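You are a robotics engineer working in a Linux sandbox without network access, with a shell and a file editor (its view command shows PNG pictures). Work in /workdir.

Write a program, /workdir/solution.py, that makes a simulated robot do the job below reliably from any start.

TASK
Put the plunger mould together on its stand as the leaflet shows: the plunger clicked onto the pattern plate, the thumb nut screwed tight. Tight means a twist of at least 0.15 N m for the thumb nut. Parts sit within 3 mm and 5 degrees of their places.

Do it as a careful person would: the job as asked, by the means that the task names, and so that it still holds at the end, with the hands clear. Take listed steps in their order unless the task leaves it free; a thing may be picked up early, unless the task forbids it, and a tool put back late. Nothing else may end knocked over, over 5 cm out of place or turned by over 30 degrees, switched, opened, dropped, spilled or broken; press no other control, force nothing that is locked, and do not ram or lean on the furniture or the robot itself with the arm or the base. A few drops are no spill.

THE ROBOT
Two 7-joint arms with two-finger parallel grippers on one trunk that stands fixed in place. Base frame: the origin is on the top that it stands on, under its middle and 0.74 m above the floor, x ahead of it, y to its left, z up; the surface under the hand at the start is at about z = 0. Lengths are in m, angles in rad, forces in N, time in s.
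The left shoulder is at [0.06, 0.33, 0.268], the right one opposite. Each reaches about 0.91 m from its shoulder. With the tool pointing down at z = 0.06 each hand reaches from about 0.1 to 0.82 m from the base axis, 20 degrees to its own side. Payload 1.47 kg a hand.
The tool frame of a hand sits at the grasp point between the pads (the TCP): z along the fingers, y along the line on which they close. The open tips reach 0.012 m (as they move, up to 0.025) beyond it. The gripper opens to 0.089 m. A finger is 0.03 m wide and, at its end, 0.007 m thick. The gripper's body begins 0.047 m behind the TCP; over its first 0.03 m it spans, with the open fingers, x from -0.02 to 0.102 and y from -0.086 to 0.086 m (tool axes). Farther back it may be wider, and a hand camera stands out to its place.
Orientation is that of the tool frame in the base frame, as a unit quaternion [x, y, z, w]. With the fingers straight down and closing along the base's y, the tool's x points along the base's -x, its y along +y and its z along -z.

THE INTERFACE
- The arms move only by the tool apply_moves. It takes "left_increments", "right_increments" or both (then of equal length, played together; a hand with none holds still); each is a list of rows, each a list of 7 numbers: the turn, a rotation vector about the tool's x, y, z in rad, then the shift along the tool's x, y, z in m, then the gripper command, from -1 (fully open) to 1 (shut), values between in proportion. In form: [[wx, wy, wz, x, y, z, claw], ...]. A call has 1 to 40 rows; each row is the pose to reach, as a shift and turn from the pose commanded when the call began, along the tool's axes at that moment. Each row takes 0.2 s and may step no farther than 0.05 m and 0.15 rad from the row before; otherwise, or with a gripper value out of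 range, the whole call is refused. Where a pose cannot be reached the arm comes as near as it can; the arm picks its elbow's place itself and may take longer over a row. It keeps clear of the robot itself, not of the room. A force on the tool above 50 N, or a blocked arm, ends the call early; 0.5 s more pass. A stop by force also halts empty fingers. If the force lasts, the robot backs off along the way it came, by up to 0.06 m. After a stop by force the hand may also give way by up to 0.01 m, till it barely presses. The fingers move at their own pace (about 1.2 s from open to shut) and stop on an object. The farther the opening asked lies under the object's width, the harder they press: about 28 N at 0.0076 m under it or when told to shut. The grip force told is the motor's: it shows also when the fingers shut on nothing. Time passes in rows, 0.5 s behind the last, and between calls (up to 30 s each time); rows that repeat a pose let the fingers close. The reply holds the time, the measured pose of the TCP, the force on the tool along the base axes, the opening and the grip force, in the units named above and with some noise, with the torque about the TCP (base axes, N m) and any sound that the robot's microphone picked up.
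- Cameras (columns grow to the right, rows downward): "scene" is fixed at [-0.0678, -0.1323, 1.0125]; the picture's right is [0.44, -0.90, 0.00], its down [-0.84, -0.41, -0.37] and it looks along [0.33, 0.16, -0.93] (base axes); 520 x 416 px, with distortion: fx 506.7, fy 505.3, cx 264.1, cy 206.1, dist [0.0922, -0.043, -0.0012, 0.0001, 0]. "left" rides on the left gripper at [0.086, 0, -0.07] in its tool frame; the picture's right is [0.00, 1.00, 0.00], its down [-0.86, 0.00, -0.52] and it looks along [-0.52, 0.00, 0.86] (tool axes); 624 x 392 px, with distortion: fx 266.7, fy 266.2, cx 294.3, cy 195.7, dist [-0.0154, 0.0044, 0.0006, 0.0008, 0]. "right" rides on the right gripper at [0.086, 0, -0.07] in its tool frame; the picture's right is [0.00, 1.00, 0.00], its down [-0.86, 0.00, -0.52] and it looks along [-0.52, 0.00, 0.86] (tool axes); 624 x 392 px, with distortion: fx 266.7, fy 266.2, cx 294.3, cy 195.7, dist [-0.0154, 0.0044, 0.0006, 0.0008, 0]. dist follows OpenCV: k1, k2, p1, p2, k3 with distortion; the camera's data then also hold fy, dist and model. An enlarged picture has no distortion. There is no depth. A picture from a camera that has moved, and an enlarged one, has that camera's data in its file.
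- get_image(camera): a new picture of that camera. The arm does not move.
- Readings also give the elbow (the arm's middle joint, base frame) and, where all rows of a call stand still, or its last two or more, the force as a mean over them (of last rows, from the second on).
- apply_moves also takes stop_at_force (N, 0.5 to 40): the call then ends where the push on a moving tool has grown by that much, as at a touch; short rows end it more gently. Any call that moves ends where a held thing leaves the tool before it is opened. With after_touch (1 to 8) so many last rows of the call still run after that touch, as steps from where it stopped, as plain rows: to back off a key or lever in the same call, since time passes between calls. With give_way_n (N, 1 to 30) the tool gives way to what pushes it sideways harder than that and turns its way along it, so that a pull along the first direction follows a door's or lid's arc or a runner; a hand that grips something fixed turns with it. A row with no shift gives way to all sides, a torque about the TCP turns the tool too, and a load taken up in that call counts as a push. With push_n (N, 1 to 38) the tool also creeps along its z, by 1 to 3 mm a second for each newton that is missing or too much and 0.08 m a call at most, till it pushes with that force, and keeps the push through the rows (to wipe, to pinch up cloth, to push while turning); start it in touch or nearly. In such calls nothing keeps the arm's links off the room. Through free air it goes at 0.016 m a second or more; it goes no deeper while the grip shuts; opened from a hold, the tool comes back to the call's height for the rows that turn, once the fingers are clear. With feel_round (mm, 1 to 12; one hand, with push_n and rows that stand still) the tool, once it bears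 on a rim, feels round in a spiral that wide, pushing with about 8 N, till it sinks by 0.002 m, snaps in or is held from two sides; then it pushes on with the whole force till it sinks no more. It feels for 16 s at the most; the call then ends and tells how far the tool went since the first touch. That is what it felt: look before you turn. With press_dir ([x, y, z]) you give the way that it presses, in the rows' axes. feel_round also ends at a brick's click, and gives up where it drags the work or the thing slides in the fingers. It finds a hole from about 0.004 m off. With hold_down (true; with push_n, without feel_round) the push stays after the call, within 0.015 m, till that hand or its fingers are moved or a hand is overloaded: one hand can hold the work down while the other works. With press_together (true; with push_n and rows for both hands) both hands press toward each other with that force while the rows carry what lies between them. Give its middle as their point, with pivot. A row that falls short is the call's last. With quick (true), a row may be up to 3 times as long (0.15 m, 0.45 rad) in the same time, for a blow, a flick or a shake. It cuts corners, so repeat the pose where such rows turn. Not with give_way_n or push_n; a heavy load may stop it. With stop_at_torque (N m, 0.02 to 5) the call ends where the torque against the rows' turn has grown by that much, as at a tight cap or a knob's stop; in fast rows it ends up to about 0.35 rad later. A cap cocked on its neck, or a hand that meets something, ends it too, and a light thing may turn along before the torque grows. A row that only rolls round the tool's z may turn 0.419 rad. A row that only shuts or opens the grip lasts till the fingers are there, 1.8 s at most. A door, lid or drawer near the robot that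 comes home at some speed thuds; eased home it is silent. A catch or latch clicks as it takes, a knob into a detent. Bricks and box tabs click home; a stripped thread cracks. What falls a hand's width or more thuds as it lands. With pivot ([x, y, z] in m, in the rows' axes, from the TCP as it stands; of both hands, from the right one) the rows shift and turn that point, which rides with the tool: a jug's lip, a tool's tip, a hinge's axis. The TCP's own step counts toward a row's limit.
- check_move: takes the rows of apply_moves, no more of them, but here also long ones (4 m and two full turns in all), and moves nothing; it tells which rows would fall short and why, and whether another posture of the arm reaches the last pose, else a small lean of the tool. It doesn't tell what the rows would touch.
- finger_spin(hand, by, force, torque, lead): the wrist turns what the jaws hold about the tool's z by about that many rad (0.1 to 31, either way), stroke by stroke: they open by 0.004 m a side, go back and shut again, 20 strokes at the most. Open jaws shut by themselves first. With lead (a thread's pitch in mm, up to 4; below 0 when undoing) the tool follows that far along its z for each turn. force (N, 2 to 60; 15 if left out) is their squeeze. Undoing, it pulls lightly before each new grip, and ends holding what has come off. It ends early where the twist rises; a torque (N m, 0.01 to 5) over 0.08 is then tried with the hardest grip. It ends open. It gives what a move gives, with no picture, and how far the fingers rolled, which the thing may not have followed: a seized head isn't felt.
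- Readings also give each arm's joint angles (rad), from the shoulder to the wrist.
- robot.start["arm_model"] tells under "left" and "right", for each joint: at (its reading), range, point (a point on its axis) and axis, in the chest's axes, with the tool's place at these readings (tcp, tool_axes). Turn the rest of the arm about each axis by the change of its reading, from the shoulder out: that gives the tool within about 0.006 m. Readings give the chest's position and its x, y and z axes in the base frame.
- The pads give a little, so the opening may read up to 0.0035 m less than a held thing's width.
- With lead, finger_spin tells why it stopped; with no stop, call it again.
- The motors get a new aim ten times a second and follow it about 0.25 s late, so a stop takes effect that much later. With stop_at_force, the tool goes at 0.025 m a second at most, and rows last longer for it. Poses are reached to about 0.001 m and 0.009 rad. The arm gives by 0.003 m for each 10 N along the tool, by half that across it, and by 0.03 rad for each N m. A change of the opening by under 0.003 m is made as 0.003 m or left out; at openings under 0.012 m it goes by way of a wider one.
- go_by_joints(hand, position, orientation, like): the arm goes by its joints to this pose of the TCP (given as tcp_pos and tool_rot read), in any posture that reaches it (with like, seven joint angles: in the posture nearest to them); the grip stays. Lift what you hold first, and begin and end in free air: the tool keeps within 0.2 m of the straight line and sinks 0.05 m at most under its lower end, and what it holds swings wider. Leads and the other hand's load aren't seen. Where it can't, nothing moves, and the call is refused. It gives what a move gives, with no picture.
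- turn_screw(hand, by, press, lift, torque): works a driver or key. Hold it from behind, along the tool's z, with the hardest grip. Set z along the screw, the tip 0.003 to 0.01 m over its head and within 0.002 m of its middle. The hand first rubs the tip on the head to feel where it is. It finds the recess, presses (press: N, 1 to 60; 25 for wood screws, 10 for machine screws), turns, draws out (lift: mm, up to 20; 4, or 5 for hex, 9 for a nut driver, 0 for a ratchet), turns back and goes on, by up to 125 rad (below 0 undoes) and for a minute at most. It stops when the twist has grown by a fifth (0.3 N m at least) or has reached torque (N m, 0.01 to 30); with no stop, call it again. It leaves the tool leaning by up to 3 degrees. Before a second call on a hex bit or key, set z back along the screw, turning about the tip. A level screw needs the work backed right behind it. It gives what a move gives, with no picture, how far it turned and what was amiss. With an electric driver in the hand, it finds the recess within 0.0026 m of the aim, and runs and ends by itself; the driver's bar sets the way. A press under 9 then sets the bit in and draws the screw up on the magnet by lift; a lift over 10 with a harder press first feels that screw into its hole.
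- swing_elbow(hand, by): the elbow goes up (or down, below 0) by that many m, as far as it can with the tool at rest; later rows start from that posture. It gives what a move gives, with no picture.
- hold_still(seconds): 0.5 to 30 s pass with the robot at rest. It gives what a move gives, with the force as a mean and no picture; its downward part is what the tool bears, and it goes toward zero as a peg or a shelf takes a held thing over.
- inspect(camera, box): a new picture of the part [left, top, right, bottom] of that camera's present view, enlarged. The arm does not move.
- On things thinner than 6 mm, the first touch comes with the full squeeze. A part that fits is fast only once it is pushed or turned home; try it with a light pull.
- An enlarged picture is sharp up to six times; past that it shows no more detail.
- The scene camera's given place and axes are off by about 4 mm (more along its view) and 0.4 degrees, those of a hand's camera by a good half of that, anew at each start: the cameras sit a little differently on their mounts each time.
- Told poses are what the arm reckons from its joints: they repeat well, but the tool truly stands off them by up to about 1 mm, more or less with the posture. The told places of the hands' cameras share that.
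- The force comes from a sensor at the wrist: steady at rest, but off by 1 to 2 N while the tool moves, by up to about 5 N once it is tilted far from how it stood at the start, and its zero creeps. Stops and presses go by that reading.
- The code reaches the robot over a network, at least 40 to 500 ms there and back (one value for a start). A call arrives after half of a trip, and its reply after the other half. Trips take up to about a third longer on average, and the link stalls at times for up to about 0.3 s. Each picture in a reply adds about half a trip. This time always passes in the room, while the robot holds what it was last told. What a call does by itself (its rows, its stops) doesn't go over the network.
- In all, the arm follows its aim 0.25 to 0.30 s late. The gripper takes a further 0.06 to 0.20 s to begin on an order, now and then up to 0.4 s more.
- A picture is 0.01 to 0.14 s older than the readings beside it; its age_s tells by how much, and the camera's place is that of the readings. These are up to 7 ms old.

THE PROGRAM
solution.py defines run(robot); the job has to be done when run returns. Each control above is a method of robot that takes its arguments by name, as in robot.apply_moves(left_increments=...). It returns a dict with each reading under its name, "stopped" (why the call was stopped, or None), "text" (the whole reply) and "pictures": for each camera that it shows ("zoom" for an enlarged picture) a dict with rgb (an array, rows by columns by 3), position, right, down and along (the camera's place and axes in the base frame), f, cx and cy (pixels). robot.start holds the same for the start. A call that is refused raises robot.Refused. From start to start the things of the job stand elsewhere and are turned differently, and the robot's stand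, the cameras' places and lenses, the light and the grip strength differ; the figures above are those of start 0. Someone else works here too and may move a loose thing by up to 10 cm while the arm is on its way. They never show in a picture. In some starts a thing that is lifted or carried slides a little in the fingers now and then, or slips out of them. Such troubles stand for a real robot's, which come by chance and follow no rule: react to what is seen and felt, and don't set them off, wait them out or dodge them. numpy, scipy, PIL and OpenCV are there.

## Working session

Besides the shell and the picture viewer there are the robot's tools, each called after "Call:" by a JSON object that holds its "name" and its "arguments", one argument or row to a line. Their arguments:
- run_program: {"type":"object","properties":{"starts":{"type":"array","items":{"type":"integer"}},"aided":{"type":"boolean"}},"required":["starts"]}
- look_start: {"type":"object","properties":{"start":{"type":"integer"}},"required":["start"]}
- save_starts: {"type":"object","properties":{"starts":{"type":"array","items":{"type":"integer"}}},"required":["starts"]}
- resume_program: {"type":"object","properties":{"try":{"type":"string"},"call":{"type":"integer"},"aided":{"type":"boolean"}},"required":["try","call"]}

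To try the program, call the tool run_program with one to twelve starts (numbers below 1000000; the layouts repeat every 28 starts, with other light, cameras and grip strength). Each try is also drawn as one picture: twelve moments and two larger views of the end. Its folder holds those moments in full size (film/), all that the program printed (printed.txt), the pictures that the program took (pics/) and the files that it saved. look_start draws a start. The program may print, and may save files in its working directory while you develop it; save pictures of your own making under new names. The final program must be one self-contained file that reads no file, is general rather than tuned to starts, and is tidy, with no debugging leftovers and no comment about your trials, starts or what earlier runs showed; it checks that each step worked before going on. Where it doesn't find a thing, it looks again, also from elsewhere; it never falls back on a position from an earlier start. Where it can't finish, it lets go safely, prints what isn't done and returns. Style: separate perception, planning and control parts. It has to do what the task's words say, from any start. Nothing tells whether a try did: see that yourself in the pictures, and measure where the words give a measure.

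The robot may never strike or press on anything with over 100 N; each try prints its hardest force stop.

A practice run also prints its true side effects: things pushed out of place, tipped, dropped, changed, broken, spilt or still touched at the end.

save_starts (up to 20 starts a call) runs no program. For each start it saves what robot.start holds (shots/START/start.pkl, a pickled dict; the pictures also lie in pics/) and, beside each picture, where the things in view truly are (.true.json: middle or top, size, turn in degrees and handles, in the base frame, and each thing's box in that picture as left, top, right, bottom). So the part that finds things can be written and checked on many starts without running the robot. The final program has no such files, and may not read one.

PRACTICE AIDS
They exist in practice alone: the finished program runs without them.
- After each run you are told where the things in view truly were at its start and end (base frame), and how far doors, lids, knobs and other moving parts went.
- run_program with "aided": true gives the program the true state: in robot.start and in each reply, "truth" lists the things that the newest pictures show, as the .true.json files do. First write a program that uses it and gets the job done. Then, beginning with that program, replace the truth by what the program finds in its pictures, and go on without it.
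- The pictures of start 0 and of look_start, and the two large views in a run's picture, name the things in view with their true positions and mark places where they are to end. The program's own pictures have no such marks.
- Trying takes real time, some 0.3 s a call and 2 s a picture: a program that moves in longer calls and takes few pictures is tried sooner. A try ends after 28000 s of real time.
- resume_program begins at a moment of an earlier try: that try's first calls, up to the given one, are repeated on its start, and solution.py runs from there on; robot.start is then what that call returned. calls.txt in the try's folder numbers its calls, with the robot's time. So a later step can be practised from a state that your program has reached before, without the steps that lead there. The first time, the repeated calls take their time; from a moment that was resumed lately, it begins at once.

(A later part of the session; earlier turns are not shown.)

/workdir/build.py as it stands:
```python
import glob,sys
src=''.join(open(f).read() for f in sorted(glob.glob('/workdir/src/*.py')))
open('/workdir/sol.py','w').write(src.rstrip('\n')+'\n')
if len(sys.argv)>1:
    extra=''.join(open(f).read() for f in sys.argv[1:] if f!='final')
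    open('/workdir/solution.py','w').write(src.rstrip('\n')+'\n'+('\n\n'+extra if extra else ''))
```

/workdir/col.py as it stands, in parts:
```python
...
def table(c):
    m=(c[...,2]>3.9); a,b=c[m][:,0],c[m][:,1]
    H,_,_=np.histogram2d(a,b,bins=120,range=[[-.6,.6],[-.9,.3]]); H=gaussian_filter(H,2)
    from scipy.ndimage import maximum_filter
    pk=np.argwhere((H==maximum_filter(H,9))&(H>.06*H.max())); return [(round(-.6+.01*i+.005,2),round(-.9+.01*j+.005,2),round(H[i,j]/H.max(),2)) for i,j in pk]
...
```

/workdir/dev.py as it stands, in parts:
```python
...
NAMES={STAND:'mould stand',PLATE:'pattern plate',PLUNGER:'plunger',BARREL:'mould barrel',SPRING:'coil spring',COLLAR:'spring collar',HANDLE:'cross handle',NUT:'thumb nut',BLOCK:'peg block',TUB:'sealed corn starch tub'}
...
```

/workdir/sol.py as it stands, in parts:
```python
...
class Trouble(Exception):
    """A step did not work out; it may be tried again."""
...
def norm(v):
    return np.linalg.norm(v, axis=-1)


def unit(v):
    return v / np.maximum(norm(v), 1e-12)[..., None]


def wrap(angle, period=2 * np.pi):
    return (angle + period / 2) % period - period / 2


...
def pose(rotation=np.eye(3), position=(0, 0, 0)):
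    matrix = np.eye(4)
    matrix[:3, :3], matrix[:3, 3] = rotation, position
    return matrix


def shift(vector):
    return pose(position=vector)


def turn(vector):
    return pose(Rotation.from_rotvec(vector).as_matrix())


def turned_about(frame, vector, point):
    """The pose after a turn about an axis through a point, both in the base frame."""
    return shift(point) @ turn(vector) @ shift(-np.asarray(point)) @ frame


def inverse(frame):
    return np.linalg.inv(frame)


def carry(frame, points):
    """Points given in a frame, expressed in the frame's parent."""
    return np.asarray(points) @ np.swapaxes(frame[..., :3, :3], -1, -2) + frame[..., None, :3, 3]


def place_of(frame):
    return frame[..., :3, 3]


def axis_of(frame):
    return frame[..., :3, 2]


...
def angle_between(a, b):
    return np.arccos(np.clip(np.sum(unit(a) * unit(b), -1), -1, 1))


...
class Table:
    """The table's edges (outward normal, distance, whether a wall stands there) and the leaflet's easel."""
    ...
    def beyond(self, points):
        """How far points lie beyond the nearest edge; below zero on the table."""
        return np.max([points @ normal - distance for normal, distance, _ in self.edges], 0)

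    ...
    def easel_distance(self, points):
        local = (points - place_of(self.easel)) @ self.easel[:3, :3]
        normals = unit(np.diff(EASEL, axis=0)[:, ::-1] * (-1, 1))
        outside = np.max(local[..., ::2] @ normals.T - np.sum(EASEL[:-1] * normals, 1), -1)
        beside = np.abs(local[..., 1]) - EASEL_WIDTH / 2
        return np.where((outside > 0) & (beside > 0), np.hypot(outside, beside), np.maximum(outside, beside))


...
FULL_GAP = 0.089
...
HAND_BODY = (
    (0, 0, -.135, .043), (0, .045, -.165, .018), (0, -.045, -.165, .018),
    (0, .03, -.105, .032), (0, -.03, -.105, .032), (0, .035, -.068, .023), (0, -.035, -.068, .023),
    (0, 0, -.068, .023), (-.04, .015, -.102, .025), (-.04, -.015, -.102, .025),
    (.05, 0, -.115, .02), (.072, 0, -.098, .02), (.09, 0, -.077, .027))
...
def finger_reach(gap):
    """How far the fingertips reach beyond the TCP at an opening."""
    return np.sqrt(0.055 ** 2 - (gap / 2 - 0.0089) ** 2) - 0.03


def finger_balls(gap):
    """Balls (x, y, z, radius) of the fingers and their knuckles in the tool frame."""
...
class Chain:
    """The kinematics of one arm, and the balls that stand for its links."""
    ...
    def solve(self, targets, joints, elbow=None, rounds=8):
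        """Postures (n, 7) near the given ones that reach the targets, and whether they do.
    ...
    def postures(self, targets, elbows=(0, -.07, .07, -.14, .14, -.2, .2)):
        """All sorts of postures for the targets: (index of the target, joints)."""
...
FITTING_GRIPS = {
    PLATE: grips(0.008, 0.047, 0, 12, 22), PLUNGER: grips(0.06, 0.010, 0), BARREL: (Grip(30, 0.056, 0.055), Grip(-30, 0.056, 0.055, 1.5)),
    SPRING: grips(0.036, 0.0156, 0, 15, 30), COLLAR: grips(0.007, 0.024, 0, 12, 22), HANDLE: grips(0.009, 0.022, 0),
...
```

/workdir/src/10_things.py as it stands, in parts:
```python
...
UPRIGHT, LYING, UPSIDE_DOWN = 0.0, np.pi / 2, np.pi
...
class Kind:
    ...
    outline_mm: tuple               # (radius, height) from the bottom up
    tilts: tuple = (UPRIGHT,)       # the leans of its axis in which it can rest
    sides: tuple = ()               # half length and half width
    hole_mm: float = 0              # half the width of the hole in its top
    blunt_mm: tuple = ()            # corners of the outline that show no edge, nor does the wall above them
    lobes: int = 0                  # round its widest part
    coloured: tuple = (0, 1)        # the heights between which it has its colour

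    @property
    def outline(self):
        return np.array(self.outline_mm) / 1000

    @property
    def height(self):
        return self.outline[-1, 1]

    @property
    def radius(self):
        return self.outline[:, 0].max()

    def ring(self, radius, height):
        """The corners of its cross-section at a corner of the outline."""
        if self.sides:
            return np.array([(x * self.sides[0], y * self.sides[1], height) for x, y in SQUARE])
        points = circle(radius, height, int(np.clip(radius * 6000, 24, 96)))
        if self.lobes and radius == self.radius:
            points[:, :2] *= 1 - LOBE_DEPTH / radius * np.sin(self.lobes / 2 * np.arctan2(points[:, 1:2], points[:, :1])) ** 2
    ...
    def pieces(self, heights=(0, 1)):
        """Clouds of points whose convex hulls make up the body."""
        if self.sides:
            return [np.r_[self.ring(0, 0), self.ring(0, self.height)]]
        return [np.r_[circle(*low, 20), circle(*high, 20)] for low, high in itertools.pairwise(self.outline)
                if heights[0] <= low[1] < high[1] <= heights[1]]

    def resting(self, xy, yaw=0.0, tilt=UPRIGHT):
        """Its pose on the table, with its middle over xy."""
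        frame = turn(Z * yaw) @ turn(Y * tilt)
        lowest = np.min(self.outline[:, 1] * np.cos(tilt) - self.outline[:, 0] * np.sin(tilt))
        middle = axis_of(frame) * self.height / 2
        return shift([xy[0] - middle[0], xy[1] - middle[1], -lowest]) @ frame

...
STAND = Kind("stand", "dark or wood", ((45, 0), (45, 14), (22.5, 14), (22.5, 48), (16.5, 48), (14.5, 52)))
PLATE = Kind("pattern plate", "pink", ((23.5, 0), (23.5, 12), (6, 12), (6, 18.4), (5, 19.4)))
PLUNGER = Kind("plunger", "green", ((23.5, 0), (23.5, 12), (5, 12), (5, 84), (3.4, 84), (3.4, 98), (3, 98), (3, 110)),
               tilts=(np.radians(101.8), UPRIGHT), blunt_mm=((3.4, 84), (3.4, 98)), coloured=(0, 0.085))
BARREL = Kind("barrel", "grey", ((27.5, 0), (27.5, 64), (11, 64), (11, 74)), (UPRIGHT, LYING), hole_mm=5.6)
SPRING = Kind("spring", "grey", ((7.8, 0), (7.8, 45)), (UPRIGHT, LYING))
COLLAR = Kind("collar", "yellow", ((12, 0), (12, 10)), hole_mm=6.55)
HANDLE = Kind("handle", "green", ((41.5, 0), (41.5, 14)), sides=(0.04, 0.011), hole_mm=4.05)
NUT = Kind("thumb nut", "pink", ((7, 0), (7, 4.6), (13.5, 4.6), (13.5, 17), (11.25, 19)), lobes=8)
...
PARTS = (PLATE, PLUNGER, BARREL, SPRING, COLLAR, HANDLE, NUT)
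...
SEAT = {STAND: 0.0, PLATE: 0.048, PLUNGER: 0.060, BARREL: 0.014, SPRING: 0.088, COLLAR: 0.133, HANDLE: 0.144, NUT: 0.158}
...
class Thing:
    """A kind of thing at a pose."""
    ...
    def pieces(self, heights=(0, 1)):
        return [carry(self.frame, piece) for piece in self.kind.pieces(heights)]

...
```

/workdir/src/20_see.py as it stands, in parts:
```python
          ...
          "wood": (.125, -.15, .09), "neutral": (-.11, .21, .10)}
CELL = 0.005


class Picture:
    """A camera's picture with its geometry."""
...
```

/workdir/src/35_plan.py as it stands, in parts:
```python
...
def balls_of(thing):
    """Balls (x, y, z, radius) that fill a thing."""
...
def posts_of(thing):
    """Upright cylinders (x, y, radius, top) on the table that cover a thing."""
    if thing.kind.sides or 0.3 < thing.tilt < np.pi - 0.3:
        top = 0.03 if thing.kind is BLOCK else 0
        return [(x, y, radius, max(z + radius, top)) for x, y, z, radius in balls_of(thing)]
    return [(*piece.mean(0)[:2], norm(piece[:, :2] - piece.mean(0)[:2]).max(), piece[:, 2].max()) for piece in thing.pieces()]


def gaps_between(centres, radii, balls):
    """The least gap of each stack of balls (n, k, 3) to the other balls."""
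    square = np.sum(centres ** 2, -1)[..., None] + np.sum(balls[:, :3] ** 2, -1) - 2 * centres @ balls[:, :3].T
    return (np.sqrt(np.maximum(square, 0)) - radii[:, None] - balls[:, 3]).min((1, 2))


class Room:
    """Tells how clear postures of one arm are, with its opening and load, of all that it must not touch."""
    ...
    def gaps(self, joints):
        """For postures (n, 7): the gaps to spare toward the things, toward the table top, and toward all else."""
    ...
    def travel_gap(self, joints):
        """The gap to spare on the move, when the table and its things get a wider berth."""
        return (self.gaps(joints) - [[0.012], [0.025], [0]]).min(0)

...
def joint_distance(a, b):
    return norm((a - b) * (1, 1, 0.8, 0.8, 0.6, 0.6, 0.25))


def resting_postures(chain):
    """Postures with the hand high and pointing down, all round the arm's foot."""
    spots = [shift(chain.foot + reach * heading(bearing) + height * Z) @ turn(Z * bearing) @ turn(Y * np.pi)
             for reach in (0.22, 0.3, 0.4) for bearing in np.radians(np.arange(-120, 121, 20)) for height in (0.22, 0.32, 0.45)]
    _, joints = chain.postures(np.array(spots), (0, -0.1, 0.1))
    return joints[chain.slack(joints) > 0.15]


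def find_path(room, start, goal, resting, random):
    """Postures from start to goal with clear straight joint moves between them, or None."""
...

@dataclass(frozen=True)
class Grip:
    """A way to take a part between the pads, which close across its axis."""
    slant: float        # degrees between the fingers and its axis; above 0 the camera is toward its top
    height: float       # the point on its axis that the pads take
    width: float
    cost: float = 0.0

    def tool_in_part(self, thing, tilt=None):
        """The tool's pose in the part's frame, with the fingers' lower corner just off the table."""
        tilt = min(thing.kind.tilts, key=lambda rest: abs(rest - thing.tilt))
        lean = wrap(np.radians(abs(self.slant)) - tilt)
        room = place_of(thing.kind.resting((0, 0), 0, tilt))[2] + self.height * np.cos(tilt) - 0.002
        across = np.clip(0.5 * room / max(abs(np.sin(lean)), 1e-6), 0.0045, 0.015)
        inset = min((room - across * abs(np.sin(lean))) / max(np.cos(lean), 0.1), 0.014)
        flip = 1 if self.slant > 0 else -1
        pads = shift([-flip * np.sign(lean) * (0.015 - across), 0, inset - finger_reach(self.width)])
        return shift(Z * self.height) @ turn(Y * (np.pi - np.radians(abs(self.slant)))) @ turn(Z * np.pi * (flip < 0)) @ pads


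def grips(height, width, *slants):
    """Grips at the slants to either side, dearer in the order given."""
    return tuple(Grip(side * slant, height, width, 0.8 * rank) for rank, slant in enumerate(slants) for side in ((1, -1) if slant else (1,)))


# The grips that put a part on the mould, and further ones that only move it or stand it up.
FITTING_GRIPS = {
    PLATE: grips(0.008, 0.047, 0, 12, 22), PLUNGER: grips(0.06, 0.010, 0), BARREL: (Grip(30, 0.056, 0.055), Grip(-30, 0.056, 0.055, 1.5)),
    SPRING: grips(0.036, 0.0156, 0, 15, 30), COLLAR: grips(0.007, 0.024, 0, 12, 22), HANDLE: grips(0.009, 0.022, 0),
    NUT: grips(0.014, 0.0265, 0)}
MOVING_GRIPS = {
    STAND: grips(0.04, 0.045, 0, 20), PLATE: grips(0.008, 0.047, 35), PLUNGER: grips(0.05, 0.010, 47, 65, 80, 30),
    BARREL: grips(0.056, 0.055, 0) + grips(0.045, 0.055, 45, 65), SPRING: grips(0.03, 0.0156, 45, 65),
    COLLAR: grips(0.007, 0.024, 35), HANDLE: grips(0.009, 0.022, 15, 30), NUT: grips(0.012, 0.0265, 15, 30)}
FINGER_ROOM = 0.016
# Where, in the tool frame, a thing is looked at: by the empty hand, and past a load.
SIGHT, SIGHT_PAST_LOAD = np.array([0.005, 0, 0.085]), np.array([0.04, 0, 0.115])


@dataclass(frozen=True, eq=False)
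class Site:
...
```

```bash
cd /workdir && python - <<'EOF'
import re
s=open('src/35_plan.py').read()
i=s.index('@dataclass(frozen=True)\nclass Grip:')
open('src/35_plan.py','w').write(s[:i].rstrip('\n')+'\n')
open('src/40_sites.py','w').write('''

@dataclass(frozen=True)
class Grip:
    """A way to take a part between the pads, which close across its axis."""
    slant: float        # degrees between the fingers and its axis; above 0 the camera is toward its top
    height: float       # the point on its axis that the pads take
    width: float
    cost: float = 0.0

    @property
    def opening(self):
        return min(self.width + 0.016, FULL_GAP)

    def tool_in_part(self, part):
        """The tool's pose in the part's frame, with the fingers' lower corner just off the table."""
        tilt = part.rest
        lean = wrap(np.radians(abs(self.slant)) - tilt)
        room = place_of(part.kind.resting((0, 0), 0, tilt))[2] + self.height * np.cos(tilt) - 0.002
        across = np.clip(0.5 * room / max(abs(np.sin(lean)), 1e-6), 0.0045, 0.015)
        inset = min((room - across * abs(np.sin(lean))) / max(np.cos(lean), 0.1), 0.014)
        flip = 1 if self.slant >= 0 else -1
        pads = shift([-flip * np.sign(lean) * (0.015 - across), 0, inset - finger_reach(self.width)])
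        return shift(Z * self.height) @ turn(Y * (np.pi - np.radians(abs(self.slant)))) @ turn(Z * np.pi * (flip < 0)) @ pads


def grips(height, width, *slants):
    """Grips at the slants to either side, dearer in the order given."""
    return tuple(Grip(side * slant, height, width, 0.8 * rank) for rank, slant in enumerate(slants) for side in ((1, -1) if slant else (1,)))


# The grips that put a part on the mould, and further ones that only move it or stand it up.
FITTING_GRIPS = {
    PLATE: grips(0.008, 0.047, 0, 12, 22), PLUNGER: grips(0.06, 0.010, 0), BARREL: (Grip(30, 0.056, 0.055),),
    SPRING: grips(0.036, 0.0156, 0, 15, 30), COLLAR: grips(0.007, 0.024, 0, 12, 22), HANDLE: grips(0.009, 0.022, 0),
    NUT: grips(0.014, 0.0265, 0)}
MOVING_GRIPS = {
    PLATE: grips(0.008, 0.047, 35), PLUNGER: grips(0.05, 0.010, 47, 65, 80, 30),
    BARREL: grips(0.056, 0.055, 0) + grips(0.045, 0.055, 45, 65), SPRING: grips(0.03, 0.0156, 45, 65),
    COLLAR: grips(0.007, 0.024, 35), HANDLE: grips(0.009, 0.022, 15, 30), NUT: grips(0.012, 0.0265, 15, 30)}
STROKE = np.pi / 2      # how far the wrist rolls at a time to turn the nut, or at most to match the handle to its square


def turns_of(part):
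    """The part in each yaw that looks the same and leaves the same side up."""
    count = 2 if part.kind.sides else 24 if part.rest in (UPRIGHT, UPSIDE_DOWN) else 1
    return [Thing(part.kind, part.frame @ turn(Z * 2 * np.pi * k / count)) for k in range(count)]


def looking_at(tool, point, sight):
    """The tool's pose, shifted so that the point lies at sight in its frame."""
    return pose(tool[:3, :3], point - tool[:3, :3] @ sight)


def corners_of(thing):
    return np.concatenate(thing.pieces())


def line_to_part(part, tool):
    """The poses to look at a part from, to hover over it and to take it."""
    nearest = ((corners_of(part) - part.middle) @ axis_of(tool)).min()
    look = looking_at(tool, part.middle, np.array([0.005, 0, 0.07 - nearest]))
    look[2, 3] = max(look[2, 3], tool[2, 3] + 0.05)
    return np.array([look, shift(Z * 0.03) @ tool, tool])


def line_to_seat(part, tool, top, gap):
    """The poses to look past the load at the mould's top from, to hover over it and to let go of the part."""
    farthest = carry(inverse(tool), corners_of(part))[:, 2].max()
    fingertips = carry(tool, [(x, 0, finger_reach(gap)) for x in (-0.015, 0.015)])[:, 2].min()
    seat = place_of(part.frame)[2]
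    rise = max(top[2] + 0.012 - seat, max(top[2], seat + part.kind.height) + 0.016 - fingertips)
    return np.array([looking_at(tool, top, np.array([0.04, 0, farthest + 0.04])), shift(Z * rise) @ tool, tool])


def line_to_handle(handle, slant):
    """The poses in which a hand comes up to the handle's end from the side, and holds it clear of the nut."""
    lean = np.radians(abs(slant))
    corner = np.array([-0.016, 0, HANDLE.height - 0.001 - 0.014 / np.tan(lean)])
    flip = 1 if slant > 0 else -1
    tool = (handle.frame @ shift(corner) @ turn(Y * (np.pi - lean)) @ turn(Z * np.pi * (flip < 0))
            @ shift([-flip * 0.015, 0, -finger_reach(0.022)]))
    back = handle.frame[:3, 0] * -1
    return np.array([shift(0.065 * back + 0.015 * Z) @ tool, shift(0.03 * back) @ tool, tool])


@dataclass(frozen=True, eq=False)
class Site:
    """A line of tool poses to a part, the first to look from and the last to act at, and the postures along it."""
    hand: str
    part: Thing
    poses: np.ndarray
    postures: np.ndarray
    cost: float


def follow_lines(lines, travel_room, work_room, now, roll):
    """The ways in which an arm can follow lines of poses (n, k, 4, 4): (index of the line, postures, cost).

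    At the end the wrist rolls on by roll.
    """
    chain = work_room.chain
    index, joints = chain.postures(lines[:, 0])
    keep = chain.slack(joints) > 0.15
    if keep.any():
        keep[keep] = travel_room.travel_gap(joints[keep]) > 0
    index, trail = index[keep], joints[keep][:, None]
    cost = 0.15 * joint_distance(trail[:, 0], now)
    worst = np.ones((3, len(index)))
    stops = [lines[:, leg] + share * (lines[:, leg + 1] - lines[:, leg]) for leg in range(lines.shape[1] - 1) for share in (1 / 3, 2 / 3, 1)]
    stops += [lines[:, -1] @ turn(Z * angle) for angle in np.linspace(0, roll, 1 + int(np.ceil(roll / 0.4)))[1:]]
    for targets in stops:
        if not len(index):
            return []
        joints, reached = chain.solve(targets[index], trail[:, -1], rounds=5)
        things, top, rest = work_room.gaps(joints)
        slack, stride = chain.slack(joints), joint_distance(joints, trail[:, -1])
        keep = reached & (things > 0) & (top > -0.002) & (rest > 0) & (slack > 0.15) & (stride < 0.45)
        worst = np.minimum(worst, [things / 0.012, rest / 0.05, slack / 0.6])[:, keep]
        index, trail, cost = index[keep], np.concatenate([trail, joints[:, None]], 1)[keep], (cost + 2 * stride ** 2)[keep]
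    cost = cost + 3 * ((1 - worst) ** 2).sum(0) + 0.15 * np.abs(trail[:, -1, 4]) + 0.3 * (np.abs(trail[:, -1, 5]) < 0.25)
    return list(zip(index, trail, cost))


@dataclass(eq=False)
class Body:
    """An arm as it stands."""
    chain: Chain
    joints: np.ndarray
    gap: float
    load: Thing = None      # in the tool frame

    def balls(self, joints=None, fingers=True):
        """Balls (x, y, z, radius) that fill it, as it stands or in all the given postures."""
        tool_balls = [HAND_BODY] + [finger_balls(self.gap)] * fingers + ([balls_of(self.load)] if self.load else [])
        centres, radii = self.chain.balls(np.atleast_2d(self.joints if joints is None else joints), np.vstack(tool_balls))
        return np.c_[centres.reshape(-1, 3), np.tile(radii, len(centres))]


@dataclass(eq=False)
class World:
    """What stands where: the loose things, and the stand with the parts put on it so far; both by their kind."""
    table: Table
    loose: dict
    mould: dict

    def things(self):
        return [*self.loose.values(), *self.mould.values()]

    def top(self):
        """The highest point on the mould's axis."""
        highest = max(self.mould.values(), key=lambda part: part.top[2])
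        return highest.top

    def seated(self, kind, yaw=0.0):
        """A part where it belongs."""
        return Thing(kind, shift([*self.top()[:2], SEAT[kind]]) @ turn(Z * yaw))


@dataclass(frozen=True)
class Transfer:
    """One hand takes a part at one site and leaves it at another: on the mould, or on the table for now."""
    grip: Grip
    pick: Site
    drop: Site
    final: bool

    @property
    def cost(self):
        return self.grip.cost + self.pick.cost + self.drop.cost


def other(hand):
    return HANDS[hand == HANDS[0]]


def cheapest(options):
    return min(options, key=lambda option: option.cost, default=None)


class Planner:
    """Chooses hands, grips, sites and paths."""
    EASY = 6.0      # a transfer that costs no more is taken without looking for a way by the table

    def __init__(self, bodies, world):
        self.bodies, self.world = bodies, world
        self.resting = {hand: resting_postures(body.chain) for hand, body in bodies.items()}
        self.random = np.random.default_rng(0)
        self.shunned = []       # postures that the robot would not take

    def room(self, hand, other_arm):
        body = self.bodies[hand]
        return Room(body.chain, self.world.table, self.world.things(), body.gap, body.load, other_arm)

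    def path(self, hand, goal):
        """Postures that lead an arm to a goal, past the other arm; or None."""
        room = self.room(hand, self.bodies[other(hand)].balls())
        return find_path(room, self.bodies[hand].joints, goal, self.resting[hand], self.random)

    def retreats(self, hand, postures):
        """Postures in which an arm is out of the way of the other arm's postures, the nearest first."""
        body, busy = self.bodies[hand], self.bodies[other(hand)]
        taken = busy.balls(np.vstack([postures, busy.joints]))
        if gaps_between(body.balls()[None, :, :3], body.balls()[:, 3], busy.balls(postures))[0] > 0.06:
            return [body.joints]
        options = np.array([np.r_[joints[:6], roll] for joints in self.resting[hand] for roll in (-2, 0, 2)])
        gap = self.room(hand, taken + (0, 0, 0, 0.03)).travel_gap(options)
        cost = joint_distance(options, body.joints) - 20 * np.minimum(gap, 0.06)
        return [options[i] for i in np.argsort(cost)[:40] if gap[i] > 0][:4]

    def sites(self, hand, parts, lines, gap, touched=(), load=None, roll=0.0, other_arm=np.zeros((0, 4))):
        """The sites at which a hand can work along one of the lines to the parts, the easiest first."""
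        body, things = self.bodies[hand], self.world.things()
        travel_room = Room(body.chain, self.world.table, [t for t in things if not load or t.kind is not load.kind], gap, load, other_arm)
        work_room = Room(body.chain, self.world.table, [t for t in things if t.kind not in touched], gap, None, other_arm)
        if not load:
            travel_room = Room(body.chain, self.world.table, things + parts[:1], gap, None, other_arm)
        found = [Site(hand, parts[i], lines[i], trail, cost) for i, trail, cost in follow_lines(np.array(lines), travel_room, work_room, body.joints, roll)]
        return sorted((site for site in found if not any(
            hand == who and joint_distance(site.postures, joints).min() < 0.3 for who, joints in self.shunned)), key=lambda site: site.cost)

    def pick_sites(self, hand, part, grip, load=None):
        """Where a hand takes a part from the table or the mould, or with a load puts it on the table."""
        parts = turns_of(part) if not load else [Thing(part.kind, turned_about(part.frame, Z * yaw, part.middle)) for yaw in YAWS]
        in_part = inverse(load.frame) if load else grip.tool_in_part(part)
        under = self.world.mould if place_of(part.frame)[2] > 0.04 + part.kind.radius else ()
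        return self.sites(hand, parts, [line_to_part(turned, turned.frame @ in_part) for turned in parts], grip.opening, (part.kind, *under), load)

    def seat_sites(self, hand, grip, load):
        """Where a hand puts its load on the mould."""
        parts = [self.world.seated(load.kind, yaw) for yaw in YAWS]
        lines = [line_to_seat(part, part.frame @ inverse(load.frame), self.world.top(), grip.opening) for part in parts]
        return self.sites(hand, parts, lines, grip.opening, (load.kind, *self.world.mould), load, STROKE * (load.kind in (HANDLE, NUT)))

    def free_spots(self, kind, hands):
        """Places on the table with room round them, the handiest for the hands first."""
        spots = np.array([(x, y, 0) for x in np.arange(0.0, 0.62, 0.02) for y in np.arange(-0.6, 0.6, 0.02)])
        posts = np.array([post for thing in self.world.things() if thing.kind is not kind for post in posts_of(thing)]
                         + [(0, 0, 0.1, 1)] + [(*body.chain.foot[:2], 0.12, 1) for body in self.bodies.values()])
        room = np.min([(norm(spots[:, None, :2] - posts[:, :2]) - posts[:, 2] - 0.3 * np.minimum(posts[:, 3], 0.1)).min(1),
                       self.world.table.easel_distance(spots) - 0.04, -self.world.table.beyond(spots) - 0.08], 0) - kind.radius
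        cost = sum((norm(spots - self.bodies[hand].chain.foot) - 0.36) ** 2 for hand in hands) * 10 - 6 * np.minimum(room, 0.07)
        chosen = []
        for i in np.argsort(cost):
            if room[i] > 0.012 and all(norm(spots[i] - spot) > 0.07 for spot in chosen):
                chosen.append(spots[i])
        return chosen[:10]

    def transfer(self, part):
        """The next move of a part: onto the mould if a hand can do that easily, else to where one can."""
        kind = part.kind
        upright = Thing(kind, np.eye(4))
        seats = {(hand, grip): cheapest(self.seat_sites(hand, grip, Thing(kind, inverse(grip.tool_in_part(upright)))))
                 for hand in HANDS for grip in FITTING_GRIPS[kind]}
        seats = {way: site for way, site in seats.items() if site}
        if not seats:
            raise Trouble(f"no hand can bring the {kind.name} to the mould")

        def fitting(thing):
            return cheapest(Transfer(grip, pick, seat, True) for (hand, grip), seat in seats.items()
                            for pick in self.pick_sites(hand, thing, grip)[:1])

        direct = fitting(part) if part.rest == UPRIGHT else None
        if direct and direct.cost < self.EASY:
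            return direct
        fitter = min(seats, key=lambda way: seats[way].cost + way[1].cost)[0]
        picks = [(grip, pick) for hand in HANDS for grip in FITTING_GRIPS[kind] + MOVING_GRIPS[kind]
                 if abs(np.radians(abs(grip.slant)) - part.rest) < 1.1 for pick in self.pick_sites(hand, part, grip)[:1]]
        picks = sorted(picks, key=lambda way: way[0].cost + way[1].cost)[:5]
        best_cost, best = direct.cost - 2 if direct else np.inf, direct
        for rank, spot in enumerate(self.free_spots(kind, [fitter] + [pick.hand for _, pick in picks[:1]])):
            if best is not direct and (rank > 3 or best_cost < 2 * self.EASY):
                break
            there = Thing(kind, kind.resting(spot))
            onward = fitting(there)
            for grip, pick in picks if onward else ():
                load = Thing(kind, inverse(grip.tool_in_part(part)))
                for drop in self.pick_sites(pick.hand, there, grip, load)[:1]:
                    relay = Transfer(grip, pick, drop, False)
                    if relay.cost + onward.cost < best_cost:
                        best_cost, best = relay.cost + onward.cost, relay
        if best is None:
            raise Trouble(f"no hand can take the {kind.name}")
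        return best

    def tightening(self, handle_yaw):
        """The sites of the hand that holds the handle and of the one that turns the nut; the handle may turn for them."""
        grip = FITTING_GRIPS[NUT][0]
        nuts = turns_of(self.world.mould[NUT])
        lines = [line_to_part(nut, nut.frame @ grip.tool_in_part(nut)) for nut in nuts]
        handles = [self.world.seated(HANDLE, handle_yaw + yaw) for yaw in YAWS]
        holds = [replace(site, cost=site.cost + dear + 0.3 * (abs(wrap(site.part.yaw - handle_yaw, np.pi)) > 0.01))
                 for hand in HANDS for slant, dear in ((-90, 0.1), (-75, 0), (-60, 0.3), (90, 1), (75, 1.5))
                 for site in self.sites(hand, handles, [line_to_handle(handle, slant) for handle in handles], 0.04, self.world.mould)[:12]]
        best_cost, best, tried = np.inf, None, []
        for hold in sorted(holds, key=lambda site: site.cost):
            if hold.cost > best_cost - 1 or len(tried) > (15 if best else 60):
                break
            if any(hold.hand == site.hand and joint_distance(hold.postures[-1], site.postures[-1]) < 0.35 for site in tried):
                continue
            tried.append(hold)
            holder = replace(self.bodies[hold.hand], gap=0.04, load=None).balls(hold.postures[::3], fingers=False)
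            for twist in self.sites(other(hold.hand), nuts, lines, grip.opening, self.world.mould, None, STROKE, holder - (0, 0, 0, 0.012))[:1]:
                if hold.cost + twist.cost < best_cost:
                    best_cost, best = hold.cost + twist.cost, (hold, twist)
        if best is None:
            raise Trouble("the two hands cannot reach the handle and the nut together")
        return best
''')
s=open('src/10_things.py').read()
s=s.replace('''    @property
    def yaw(self):''','''    @property
    def top(self):
        return place_of(self.frame) + axis_of(self.frame) * self.kind.height

    @property
    def rest(self):
        """The tilt of the way of resting that it is nearest to."""
        return min(self.kind.tilts, key=lambda tilt: abs(tilt - self.tilt))

    @property
    def yaw(self):''')
open('src/10_things.py','w').write(s)
s=open('src/40_sites.py').read()
s=s.replace("STROKE = np.pi / 2 ","YAWS = np.radians(np.arange(0, 360, 15))\nSTROKE = np.pi / 2 ")
open('src/40_sites.py','w').write(s)
EOF
python build.py; cat > t_plan.py <<'EOF'
from dev import *
W=pickle.load(open('worlds.pkl','rb')); KN={k.name:k for k in NAMES}
def setup(s):
    st,out=pickle.load(open(f'sv/{s}.pkl','rb')); m=out[-1][2]
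    edges,easel,F=W[s]; T={KN[n]:Thing(KN[n],f) for n,f in F.items()}
    w=World(Table(edges,easel),T,{STAND:T.pop(STAND)})
    B={h:Body(Chain(st,h),np.array(m[h+'_joint angles']),.089) for h in HANDS}
    return w,B,Planner(B,w)
def goto(P,B,site):
    o=other(site.hand); msg=''
    for g in P.retreats(o,site.postures):
        if g is B[o].joints: break
        p=P.path(o,g)
        if p is not None: B[o].joints=g; msg+='w'; break
    else: msg+='NOWAY'
    p=P.path(site.hand,site.postures[0]); B[site.hand].joints=site.postures[0]
    return msg+('NOPATH' if p is None else str(len(p)))
def job(s,perturb=None):
    w,B,P=setup(s); t0=time.time(); msg=f'{s}:'
    if perturb: perturb(w)
    for k in PARTS:
        for i in range(4):
            try: t=P.transfer(w.loose[k])
            except Trouble as e: msg+=f' !!{e}'; w.loose.pop(k); w.mould[k]=w.seated(k); break
            b=B[t.pick.hand]; b.gap=t.grip.opening; a=goto(P,B,t.pick); b.load=Thing(k,inverse(t.pick.poses[-1])@t.pick.part.frame); w.loose.pop(k)
            a+='/'+goto(P,B,t.drop); b.load=None
            msg+=f" {k.name.split()[-1][:4] if i==0 else '>'}{t.pick.hand[0].upper()}{t.grip.slant}({t.pick.cost:.1f},{t.drop.cost:.1f};{a})"
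            if t.final: w.mould[k]=t.drop.part; b.joints=t.drop.postures[3]; break
            w.loose[k]=t.drop.part
    try:
        h,t=P.tightening(w.mould[HANDLE].yaw); B[t.hand].gap=.042; B[h.hand].gap=.04; a=goto(P,B,t); p=P.path(h.hand,h.postures[0])
        msg+=f" hold{h.hand[0].upper()}{np.degrees(angle_between(axis_of(h.poses[-1]),-Z)):.0f}{'u' if h.poses[-1][2,0]>0 else 'd'}({h.cost:.1f},{t.cost:.1f};{a},{'NOPATH' if p is None else len(p)})"
    except Trouble as e: msg+=f' !!{e}'
    print(msg,f'{time.time()-t0:.0f}s',flush=True)
if __name__=='__main__':
    for s in (map(int,sys.argv[1:]) if sys.argv[1:] else range(28)): job(s)
EOF
export OMP_NUM_THREADS=1 OPENBLAS_NUM_THREADS=1; python t_plan.py 0 1 2 3
```

```text
0: platR12(0.2,0.2;2/2) plunR47(1.3,2.4;2/NOWAY2) >R0(0.2,0.6;2/2) barrL30(0.3,0.3;w2/2) spriL0(0.1,0.1;2/w2) collL0(0.1,0.0;3/2) handL0(0.2,0.1;w3/2) nutL0(0.1,0.1;3/3) holdR90u(1.1,1.5;2,4) 23s
1: platL0(0.1,0.2;2/w2) plunR-80(2.3,4.7;NOWAY2/NOWAY2) >L0(0.1,0.1;NOWAY2/w2) barrL30(0.2,0.3;2/2) spriL15(1.5,0.1;3/2) collL0(0.1,0.1;NOWAY3/2) handL0(0.2,0.1;w2/3) nutL15(0.3,0.2;w4/4) >L0(0.1,0.3;2/2) holdR90u(0.9,1.4;2,2) 34s
2: platR0(1.9,0.2;NOWAY2/2) plunR47(1.2,2.4;3/4) >R0(0.5,0.2;3/2) barrR30(0.2,0.3;w2/w2) spriL0(0.2,0.5;w2/2) collL0(0.2,0.3;2/2) handL0(0.2,0.4;2/2) nutL0(0.2,0.3;3/2) holdL90u(0.7,1.6;w2,2) 23s
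3: platR-22(0.3,1.5;2/NOWAY3) plunL47(1.4,2.5;w2/2) >R0(0.7,2.1;w2/w3) barrR30(0.4,0.9;w2/NOWAY3) spriL-65(2.7,2.5;w2/2) >R0(0.4,1.6;w2/w2) collR0(1.5,0.5;w3/3) handR0(0.2,0.8;2/3) nutR0(1.7,0.4;NOWAY2/2) holdL90u(1.3,1.6;2,2) 20s
```

```bash
cd /workdir && export OMP_NUM_THREADS=1 OPENBLAS_NUM_THREADS=1; cat > t_dbg.py <<'EOF'
from t_plan import *
w,B,P=setup(0)
for h in HANDS: print(h,len(P.resting[h]), (P.room(h,np.zeros((0,4))).travel_gap(P.resting[h])>0).sum())
for k in PARTS: w.loose.pop(k); w.mould[k]=w.seated(k)
for hand in HANDS:
  for sl in (-90,-75,-60,90,75):
    hs=[w.seated(HANDLE,y) for y in YAWS]; L=np.array([line_to_handle(h,sl) for h in hs]); c=B[hand].chain
    i,j=c.postures(L[:,0]); r=Room(c,w.table,w.things(),.04); g=r.gaps(j); ok=c.slack(j)>.15
    S=P.sites(hand,hs,L,.04,w.mould)
    print(hand,sl,len(i),ok.sum(),(g[:,ok]-[[.012],[.025],[0]]>0).sum(1),g[:,ok].max(1),len(S),[round(s.cost,1) for s in S[:4]],L[0,-1][:3,3])
EOF
python t_dbg.py
```

```text
left 228 114
right 228 207
left -90 209 92 [92 92 33] [0.062 0.122 0.116] 30 [np.float64(0.6), np.float64(0.6), np.float64(0.6), np.float64(0.7)] [ 0.164 -0.06   0.172]
left -75 233 125 [125 125  59] [0.059 0.152 0.122] 57 [np.float64(0.4), np.float64(0.4), np.float64(0.4), np.float64(0.4)] [ 0.169 -0.06   0.174]
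left -60 262 145 [145 145  86] [0.058 0.166 0.147] 80 [np.float64(0.3), np.float64(0.3), np.float64(0.4), np.float64(0.4)] [ 0.175 -0.06   0.174]
left 90 209 86 [86 86 30] [0.062 0.07  0.064] 28 [np.float64(0.4), np.float64(0.4), np.float64(0.4), np.float64(0.4)] [ 0.164 -0.06   0.172]
left 75 233 115 [115 115  59] [0.059 0.095 0.089] 58 [np.float64(0.3), np.float64(0.3), np.float64(0.3), np.float64(0.4)] [ 0.169 -0.06   0.174]
right -90 294 95 [93 95 45] [0.069 0.122 0.116] 38 [np.float64(0.6), np.float64(0.6), np.float64(0.6), np.float64(0.7)] [ 0.164 -0.06   0.172]
right -75 321 154 [147 154 107] [0.065 0.152 0.126] 82 [np.float64(0.6), np.float64(0.6), np.float64(0.6), np.float64(0.6)] [ 0.169 -0.06   0.174]
right -60 318 162 [162 162 124] [0.058 0.166 0.147] 104 [np.float64(0.4), np.float64(0.4), np.float64(0.4), np.float64(0.4)] [ 0.175 -0.06   0.174]
right 90 294 121 [117 121  63] [0.069 0.07  0.064] 51 [np.float64(0.4), np.float64(0.4), np.float64(0.4), np.float64(0.4)] [ 0.164 -0.06   0.172]
right 75 321 181 [174 181 136] [0.065 0.095 0.089] 112 [np.float64(0.4), np.float64(0.4), np.float64(0.4), np.float64(0.4)] [ 0.169 -0.06   0.174]
```

```bash
cd /workdir && export OMP_NUM_THREADS=1 OPENBLAS_NUM_THREADS=1; python - <<'EOF'
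s=open('src/40_sites.py').read()
s=s.replace("above 0 the camera is toward its top","below 0 the camera is toward its top")
s=s.replace("@ shift([-flip * 0.015, 0, -finger_reach(0.022)]))","@ shift([flip * 0.015, 0, -finger_reach(0.022)]))")
s=s.replace("((-90, 0.1), (-75, 0), (-60, 0.3), (90, 1), (75, 1.5))","((90, 0.1), (75, 0), (60, 0.3), (-90, 1))")
s=s.replace("BARREL: (Grip(30, 0.056, 0.055),),","BARREL: (Grip(30, 0.056, 0.055), Grip(-30, 0.056, 0.055, 1.5)),")
s=s.replace('''    farthest = carry(inverse(tool), corners_of(part))[:, 2].max()
''','''    load = carry(inverse(tool), corners_of(part)) - place_of(CAMERA)
    depth = load[:, 2].max() + 0.04
    sight = place_of(CAMERA) + (max(np.max(load[:, 0] / load[:, 2]) * depth + 0.03, -0.05), 0, depth)
''')
s=s.replace("looking_at(tool, top, np.array([0.04, 0, farthest + 0.04]))","looking_at(tool, top, sight)")
open('src/40_sites.py','w').write(s)
s=open('src/20_see.py').read()
s=s.replace("CELL = 0.005\n","CELL = 0.005\n# A hand's camera in its tool frame, as drawn: x to the picture's right, y down the picture, z along the view.\nCAMERA = pose(np.transpose([Y, unit(np.array([-.85587, 0, -.51719])), unit(np.array([-.51719, 0, .85587]))]), (0.0857, 0, -0.07))\n")
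open('src/20_see.py','w').write(s)
EOF
python build.py; cat > t_dbg.py <<'EOF'
from t_plan import *
w,B,P=setup(2); t=P.transfer(w.loose[PLATE]); site=t.pick; h=other(site.hand)
body,busy=B[h],B[site.hand]
print(gaps_between(body.balls()[None, :, :3], body.balls()[:, 3], busy.balls(site.postures)))
R=P.retreats(h,site.postures); print(len(R))
for g in R: print(g, body.joints, P.path(h,g) is None, P.room(h,busy.balls()).gaps(np.array([body.joints,g])))
EOF
python t_dbg.py
```

```text
[-0.023]
0
```

```bash
cd /workdir && export OMP_NUM_THREADS=1 OPENBLAS_NUM_THREADS=1; sed -i 's/return \[options\[i\] for i in np.argsort(cost)\[:40\] if gap\[i\] > 0\]\[:4\]/return [options[i] for i in np.argsort(cost) if gap[i] > 0][:12:3]/' src/40_sites.py; python build.py; (python t_plan.py $(seq 0 13) > v/p1.txt &  python t_plan.py $(seq 14 27) > v/p2.txt; wait); cat v/p1.txt v/p2.txt
```

```text
0: platR12(0.2,0.2;2/2) plunR47(1.2,2.5;4/NOWAY4) >R0(0.2,0.6;2/2) barrR30(0.3,0.3;3/2) spriL0(0.1,0.2;w2/2) collL0(0.1,0.0;3/2) handL0(0.2,0.1;w3/2) nutL0(0.1,0.1;3/3) holdR60d(0.6,0.9;2,2) 17s
1: platL0(0.1,0.2;2/2) plunR-80(2.3,4.7;NOWAY2/NOWAY2) >L0(0.1,0.1;NOWAY2/w2) barrL30(0.2,0.3;2/3) spriL15(1.5,0.1;3/2) collL0(0.1,0.1;NOWAY3/3) handL0(0.2,0.1;w2/3) nutL15(0.3,0.2;w4/4) >L0(0.1,0.3;2/2) holdL75d(0.7,1.2;w2,3) 34s
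2: platR0(1.9,0.2;NOWAY2/2) plunR47(1.2,2.4;3/4) >R0(0.5,0.2;3/2) barrR30(0.2,0.3;w2/3) spriL0(0.2,0.6;w2/2) collL0(0.2,0.3;2/2) handL0(0.2,0.4;3/3) nutL0(0.2,0.3;3/2) holdL75d(0.7,0.5;w2,2) 21s
3: platR-22(0.3,1.5;2/w3) plunL47(1.4,2.5;w2/NOWAY3) >R0(0.7,2.1;w2/w3) barrR30(0.4,0.9;2/w2) spriR-65(2.5,2.9;w2/2) >R0(0.5,1.6;2/2) collR0(1.5,0.4;2/2) handR0(0.2,0.7;2/2) nutR0(1.7,0.3;NOWAY3/3) holdL75d(0.7,0.5;2,2) 17s
4: platL22(1.7,0.1;2/2) plunL47(1.3,2.3;3/4) >L0(0.3,0.2;2/w2) barrL30(0.1,0.2;3/2) spriL0(0.2,0.2;w3/2) collL0(0.3,0.1;4/4) handL0(1.3,0.3;NOWAY2/2) nutR0(0.4,0.7;2/w2) holdL75d(0.7,0.9;2,2) 14s
5: platL12(0.3,0.1;2/2) plunL-80(3.4,3.5;3/3) >L0(0.4,0.2;2/w2) barrL30(0.1,0.2;3/NOWAY3) spriL0(0.6,0.1;NOWAY2/2) collL0(0.1,0.0;w3/3) handR0(1.1,1.1;2/w2) nutL-15(0.2,0.2;w2/2) >L0(0.1,0.3;2/w2) holdR75d(0.4,0.7;3,2) 17s
6: platR0(0.1,0.2;2/w2) plunL47(1.2,2.7;2/w3) >L0(0.2,0.4;w2/2) barrL30(0.3,0.3;2/2) spriL0(1.0,0.2;2/2) collR0(0.2,0.4;w2/w2) handR0(1.3,0.3;2/2) nutR0(0.1,0.2;w3/3) holdR75d(0.8,0.9;w2,3) 16s
7: platR0(0.3,0.1;2/2) !!no hand can take the plunger barrR30(0.2,0.3;2/3) spriR0(0.1,0.1;3/2) collL22(0.8,0.2;w2/2) handR0(1.3,0.3;w3/w2) nutR15(0.8,0.5;4/3) >R0(0.3,0.3;2/3) holdL75d(0.4,0.5;2,2) 19s
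8: platR0(0.2,0.1;2/2) plunL47(1.1,2.4;2/w3) >L0(0.3,0.2;w3/2) barrL30(0.2,0.3;2/2) spriR0(0.3,0.3;w2/2) collR0(0.2,0.0;NOWAY2/2) handR0(0.1,0.2;3/2) nutR0(1.0,0.2;NOWAY2/2) holdR75d(0.5,0.8;w2,2) 14s
9: platR12(0.1,0.2;2/NOWAY2) plunL47(1.6,2.7;w2/w4) >R0(0.8,0.3;w2/NOWAY2) barrR30(0.2,0.2;NOWAY2/NOWAY2) spriR15(0.4,0.1;3/NOWAY2) collR12(2.6,0.1;2/NOWAY3) handR0(0.1,0.2;3/NOWAY2) nutR0(0.9,0.2;3/NOWAY2) !!the two hands cannot reach the handle and the nut together 17s
10: platR0(0.7,0.2;NOWAY2/NOWAY2) plunR-80(0.5,3.2;2/3) >R0(0.4,0.2;3/w2) barrR30(0.2,0.3;2/2) spriR0(0.4,0.1;2/2) collL12(0.4,0.4;w2/2) handR0(0.7,0.2;2/w2) nutR0(0.1,0.1;3/3) holdR75d(0.7,1.0;w2,2) 16s
11: platR12(0.2,1.1;w2/2) plunR47(1.6,2.5;2/w3) >L0(0.2,0.2;w2/2) barrL30(0.2,0.3;2/w2) spriL0(0.1,0.1;2/3) collL0(1.0,0.0;2/2) handL0(0.1,0.1;3/3) nutL0(0.1,0.1;3/3) holdL75d(0.4,1.3;w2,2) 23s
12: platL0(0.3,0.2;2/w2) plunL47(1.7,2.4;3/3) >L0(0.3,0.1;2/NOWAY3) barrL30(0.2,0.3;3/NOWAY3) spriR15(0.2,0.8;w2/2) collL0(0.9,0.2;2/NOWAY2) handL0(0.1,0.2;NOWAY4/NOWAY3) nutL0(0.1,0.2;3/NOWAY2) holdR75d(0.7,0.6;w3,NOPATH) 24s
13: platR0(0.4,0.3;2/2) !!no hand can take the plunger barrR30(0.2,0.3;w2/2) spriL0(0.5,0.3;w3/2) collL0(0.6,0.1;2/2) handL0(0.3,0.2;w2/2) nutL-30(3.2,0.3;w3/4) >L0(0.3,0.4;2/2) holdL75d(0.7,0.6;w2,2) 21s
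14: platL0(0.1,0.2;2/w2) plunR47(1.5,2.5;2/w2) >L0(0.2,0.2;w2/w2) barrL30(0.1,0.3;3/2) spriL15(0.2,0.1;2/w2) collL0(0.1,0.1;2/w3) handL0(0.5,0.1;NOWAY2/NOWAY3) nutL-30(0.2,0.2;NOWAY3/3) >L0(0.3,0.2;2/w3) holdR75d(0.7,0.7;4,2) 22s
15: platR0(0.2,0.9;NOWAY3/2) plunL47(1.4,2.5;w2/3) >L0(0.4,0.2;2/2) barrL30(0.2,0.3;2/2) spriL0(0.2,0.2;3/2) collR12(0.5,0.1;w2/2) handL0(0.2,0.2;w2/2) nutL0(0.2,0.1;w2/2) holdR75d(0.7,0.2;2,2) 16s
16: platL0(0.9,0.2;2/2) plunL47(1.3,2.4;3/3) >L0(0.3,0.2;2/2) barrL30(0.2,0.3;2/3) spriR15(0.2,0.2;NOWAY2/NOWAY3) collR-12(0.1,0.1;2/w2) handR15(1.1,0.3;w5/4) >L0(0.2,0.3;w2/2) nutR15(1.7,0.2;2/2) >L0(0.1,0.2;w3/2) holdR75d(0.9,0.3;2,3) 20s
17: platR0(0.4,0.4;w2/2) !!no hand can take the plunger barrR30(0.2,0.3;2/NOWAY3) spriR0(1.0,0.2;3/2) collL12(0.3,0.4;w2/2) handR0(0.5,0.2;2/w2) nutR0(1.7,0.1;2/2) holdL75d(0.3,0.7;w4,2) 16s
18: platR0(0.4,0.2;NOWAY3/2) !!no hand can take the plunger barrL30(1.0,0.2;NOWAY5/NOWAY3) spriL0(0.1,0.4;w2/2) collL0(0.2,0.2;w2/2) handL0(0.3,0.3;w2/2) nutL0(1.3,0.2;NOWAY2/2) holdL75d(0.7,0.6;w2,2) 23s
19: platR12(0.2,0.1;2/w2) plunL47(1.3,2.5;w2/w3) >R0(1.0,0.3;w2/NOWAY3) barrR30(0.2,0.2;w3/2) spriR0(1.0,0.1;NOWAY2/NOWAY2) collR0(0.1,0.0;2/NOWAY3) handR0(0.1,0.2;w3/NOWAY3) nutR0(0.6,0.2;3/NOWAY2) holdR75d(0.9,2.3;w2,2) 19s
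20: platL-12(1.2,2.0;3/2) plunR47(1.2,2.4;w3/3) >L0(0.2,2.1;w2/w2) barrR30(0.3,1.3;w2/2) spriR15(0.2,1.5;3/w3) collL12(0.4,0.6;w3/2) handL0(0.2,0.8;2/2) nutR0(1.5,0.4;w2/3) holdR75d(0.7,1.0;w2,2) 14s
21: platR-22(0.4,0.2;NOWAY2/NOWAY2) !!no hand can bring the plunger to the mould barrR30(1.5,0.3;NOWAY2/w4) spriR15(0.1,0.2;w3/w2) collL22(2.0,0.6;w3/2) handL0(0.2,2.5;2/2) nutR15(0.3,0.2;2/2) >L0(0.3,2.0;w2/2) holdR75d(0.5,2.0;2,4) 13s
22: platL0(0.1,0.2;2/NOWAY2) plunL-80(0.5,3.2;2/4) >L0(0.6,0.2;3/NOWAY2) barrL30(0.2,0.3;2/w2) spriR15(0.3,1.3;2/w2) collL0(0.3,0.3;w2/NOWAY3) handL0(2.0,0.3;NOWAY2/NOWAYNOPATH) nutL0(0.2,0.3;2/NOWAY3) holdL75d(0.3,2.1;w2,2) 23s
23: platR0(0.2,0.1;2/w2) plunR-80(3.2,3.3;w3/4) >R0(0.4,0.2;3/2) barrR30(0.7,0.3;3/3) spriL0(0.2,1.1;w2/2) collL0(0.3,0.7;2/2) handR0(0.4,0.3;2/w2) nutR0(0.1,0.1;3/3) holdL75d(0.7,0.4;2,2) 15s
24: platL12(0.9,0.2;w2/2) plunR-80(2.9,4.1;NOWAY3/NOWAY2) >R0(0.3,0.2;NOWAY3/w2) barrR30(0.2,0.3;3/3) spriR0(0.1,0.1;2/2) collR0(0.8,0.0;2/3) handL0(0.5,0.4;w2/2) nutL0(0.2,0.2;3/3) holdL75d(0.7,0.6;w2,2) 17s
25: platR-35(3.8,0.3;2/3) >R0(0.3,0.2;2/w3) plunR47(1.4,2.4;3/4) >R0(0.4,0.2;3/2) barrL30(0.9,0.6;w2/2) spriR-15(3.2,0.2;2/w2) collR0(0.4,0.0;2/w2) handL0(0.2,2.7;w3/2) nutR0(0.7,0.2;2/NOWAY3) holdR75d(0.8,3.1;w2,2) 24s
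26: platL0(0.1,0.1;2/w2) plunL-80(0.5,3.2;3/4) >L0(0.5,0.2;3/w2) barrL30(0.2,0.3;3/2) spriL15(0.2,0.1;w3/3) collL0(0.1,0.1;NOWAY2/3) handR0(1.2,0.9;2/w2) nutL0(1.1,0.3;w2/w2) holdL75d(0.7,1.0;w2,2) 18s
27: platL0(0.2,1.0;2/2) plunR47(1.3,2.6;3/4) >L0(0.4,0.6;w2/2) barrL30(0.2,0.4;2/2) spriL0(0.4,0.6;2/3) collR22(2.3,0.4;w2/3) handR15(0.3,0.4;NOWAY3/2) >L0(0.5,0.7;w2/2) nutR15(0.2,0.2;w2/2) >L0(0.2,0.5;w2/2) holdR75d(0.6,0.5;2,2) 15s
```

```bash
cd /workdir && export OMP_NUM_THREADS=1 OPENBLAS_NUM_THREADS=1; cat > t_dbg.py <<'EOF'
from t_plan import *
w,B,P=setup(2); t=P.transfer(w.loose[PLATE]); site=t.pick; h=other(site.hand)
body,busy=B[h],B[site.hand]
R=P.retreats(h,site.postures); print(len(R),h)
taken = busy.balls(np.vstack([site.postures, busy.joints]))
g=P.room(h,taken+(0,0,0,.03)).gaps(P.resting[h]); print(g.max(1))
g=P.room(h,taken).gaps(P.resting[h]); print(g.max(1))
print(site.postures[-1],site.poses[-1][:3,3], body.chain.foot)
for s in (9,21,25,22,19):
    w,B,P=setup(s); print(s,w.top(),w.table.easel_distance(w.top()*[1,1,0]+[0,0,.2]),[(np.round(n,2),round(d,2),wl) for n,d,wl in w.table.edges], B['left'].chain.foot)
EOF
python t_dbg.py
```

```text
0 left
[ 0.183  0.217 -0.047]
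[ 0.183  0.217 -0.017]
[ 1.415  0.824 -0.001  1.431  0.001  0.887  1.937] [0.16  0.303 0.025] [0.06 0.33 0.  ]
9 [0.177 0.275 0.052] 0.35931071285600796 [(array([0.71, 0.71, 0.  ]), np.float64(1.01), np.True_), (array([-0.71,  0.71,  0.  ]), np.float64(0.31), np.False_), (array([-0.71, -0.71,  0.  ]), np.float64(0.27), np.False_), (array([ 0.71, -0.71,  0.  ]), np.float64(0.54), np.True_)] [0.06 0.33 0.  ]
21 [0.219 0.366 0.052] 0.2666112056850851 [(array([1., 0., 0.]), np.float64(0.69), np.True_), (array([-0.,  1.,  0.]), np.float64(0.87), np.True_), (array([-1., -0.,  0.]), np.float64(0.16), np.False_), (array([ 0., -1.,  0.]), np.float64(0.42), np.False_)] [0.06 0.33 0.  ]
25 [0.139 0.15  0.052] 0.16302323591716641 [(array([0.7 , 0.71, 0.  ]), np.float64(0.59), np.True_), (array([-0.71,  0.7 ,  0.  ]), np.float64(0.45), np.True_), (array([-0.7 , -0.71,  0.  ]), np.float64(0.26), np.False_), (array([ 0.71, -0.7 ,  0.  ]), np.float64(0.82), np.False_)] [0.06 0.33 0.  ]
22 [ 0.141 -0.181  0.052] 0.4364174014051042 [(array([1.  , 0.01, 0.  ]), np.float64(0.78), np.True_), (array([-0.01,  1.  ,  0.  ]), np.float64(0.46), np.True_), (array([-1.  , -0.01,  0.  ]), np.float64(0.07), np.False_), (array([ 0.01, -1.  ,  0.  ]), np.float64(0.83), np.False_)] [0.06 0.33 0.  ]
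19 [0.22  0.259 0.052] 0.3687370349794961 [(array([0.71, 0.71, 0.  ]), np.float64(1.01), np.True_), (array([-0.71,  0.71,  0.  ]), np.float64(0.32), np.False_), (array([-0.71, -0.71,  0.  ]), np.float64(0.27), np.False_), (array([ 0.71, -0.71,  0.  ]), np.float64(0.54), np.True_)] [0.06 0.33 0.  ]
```

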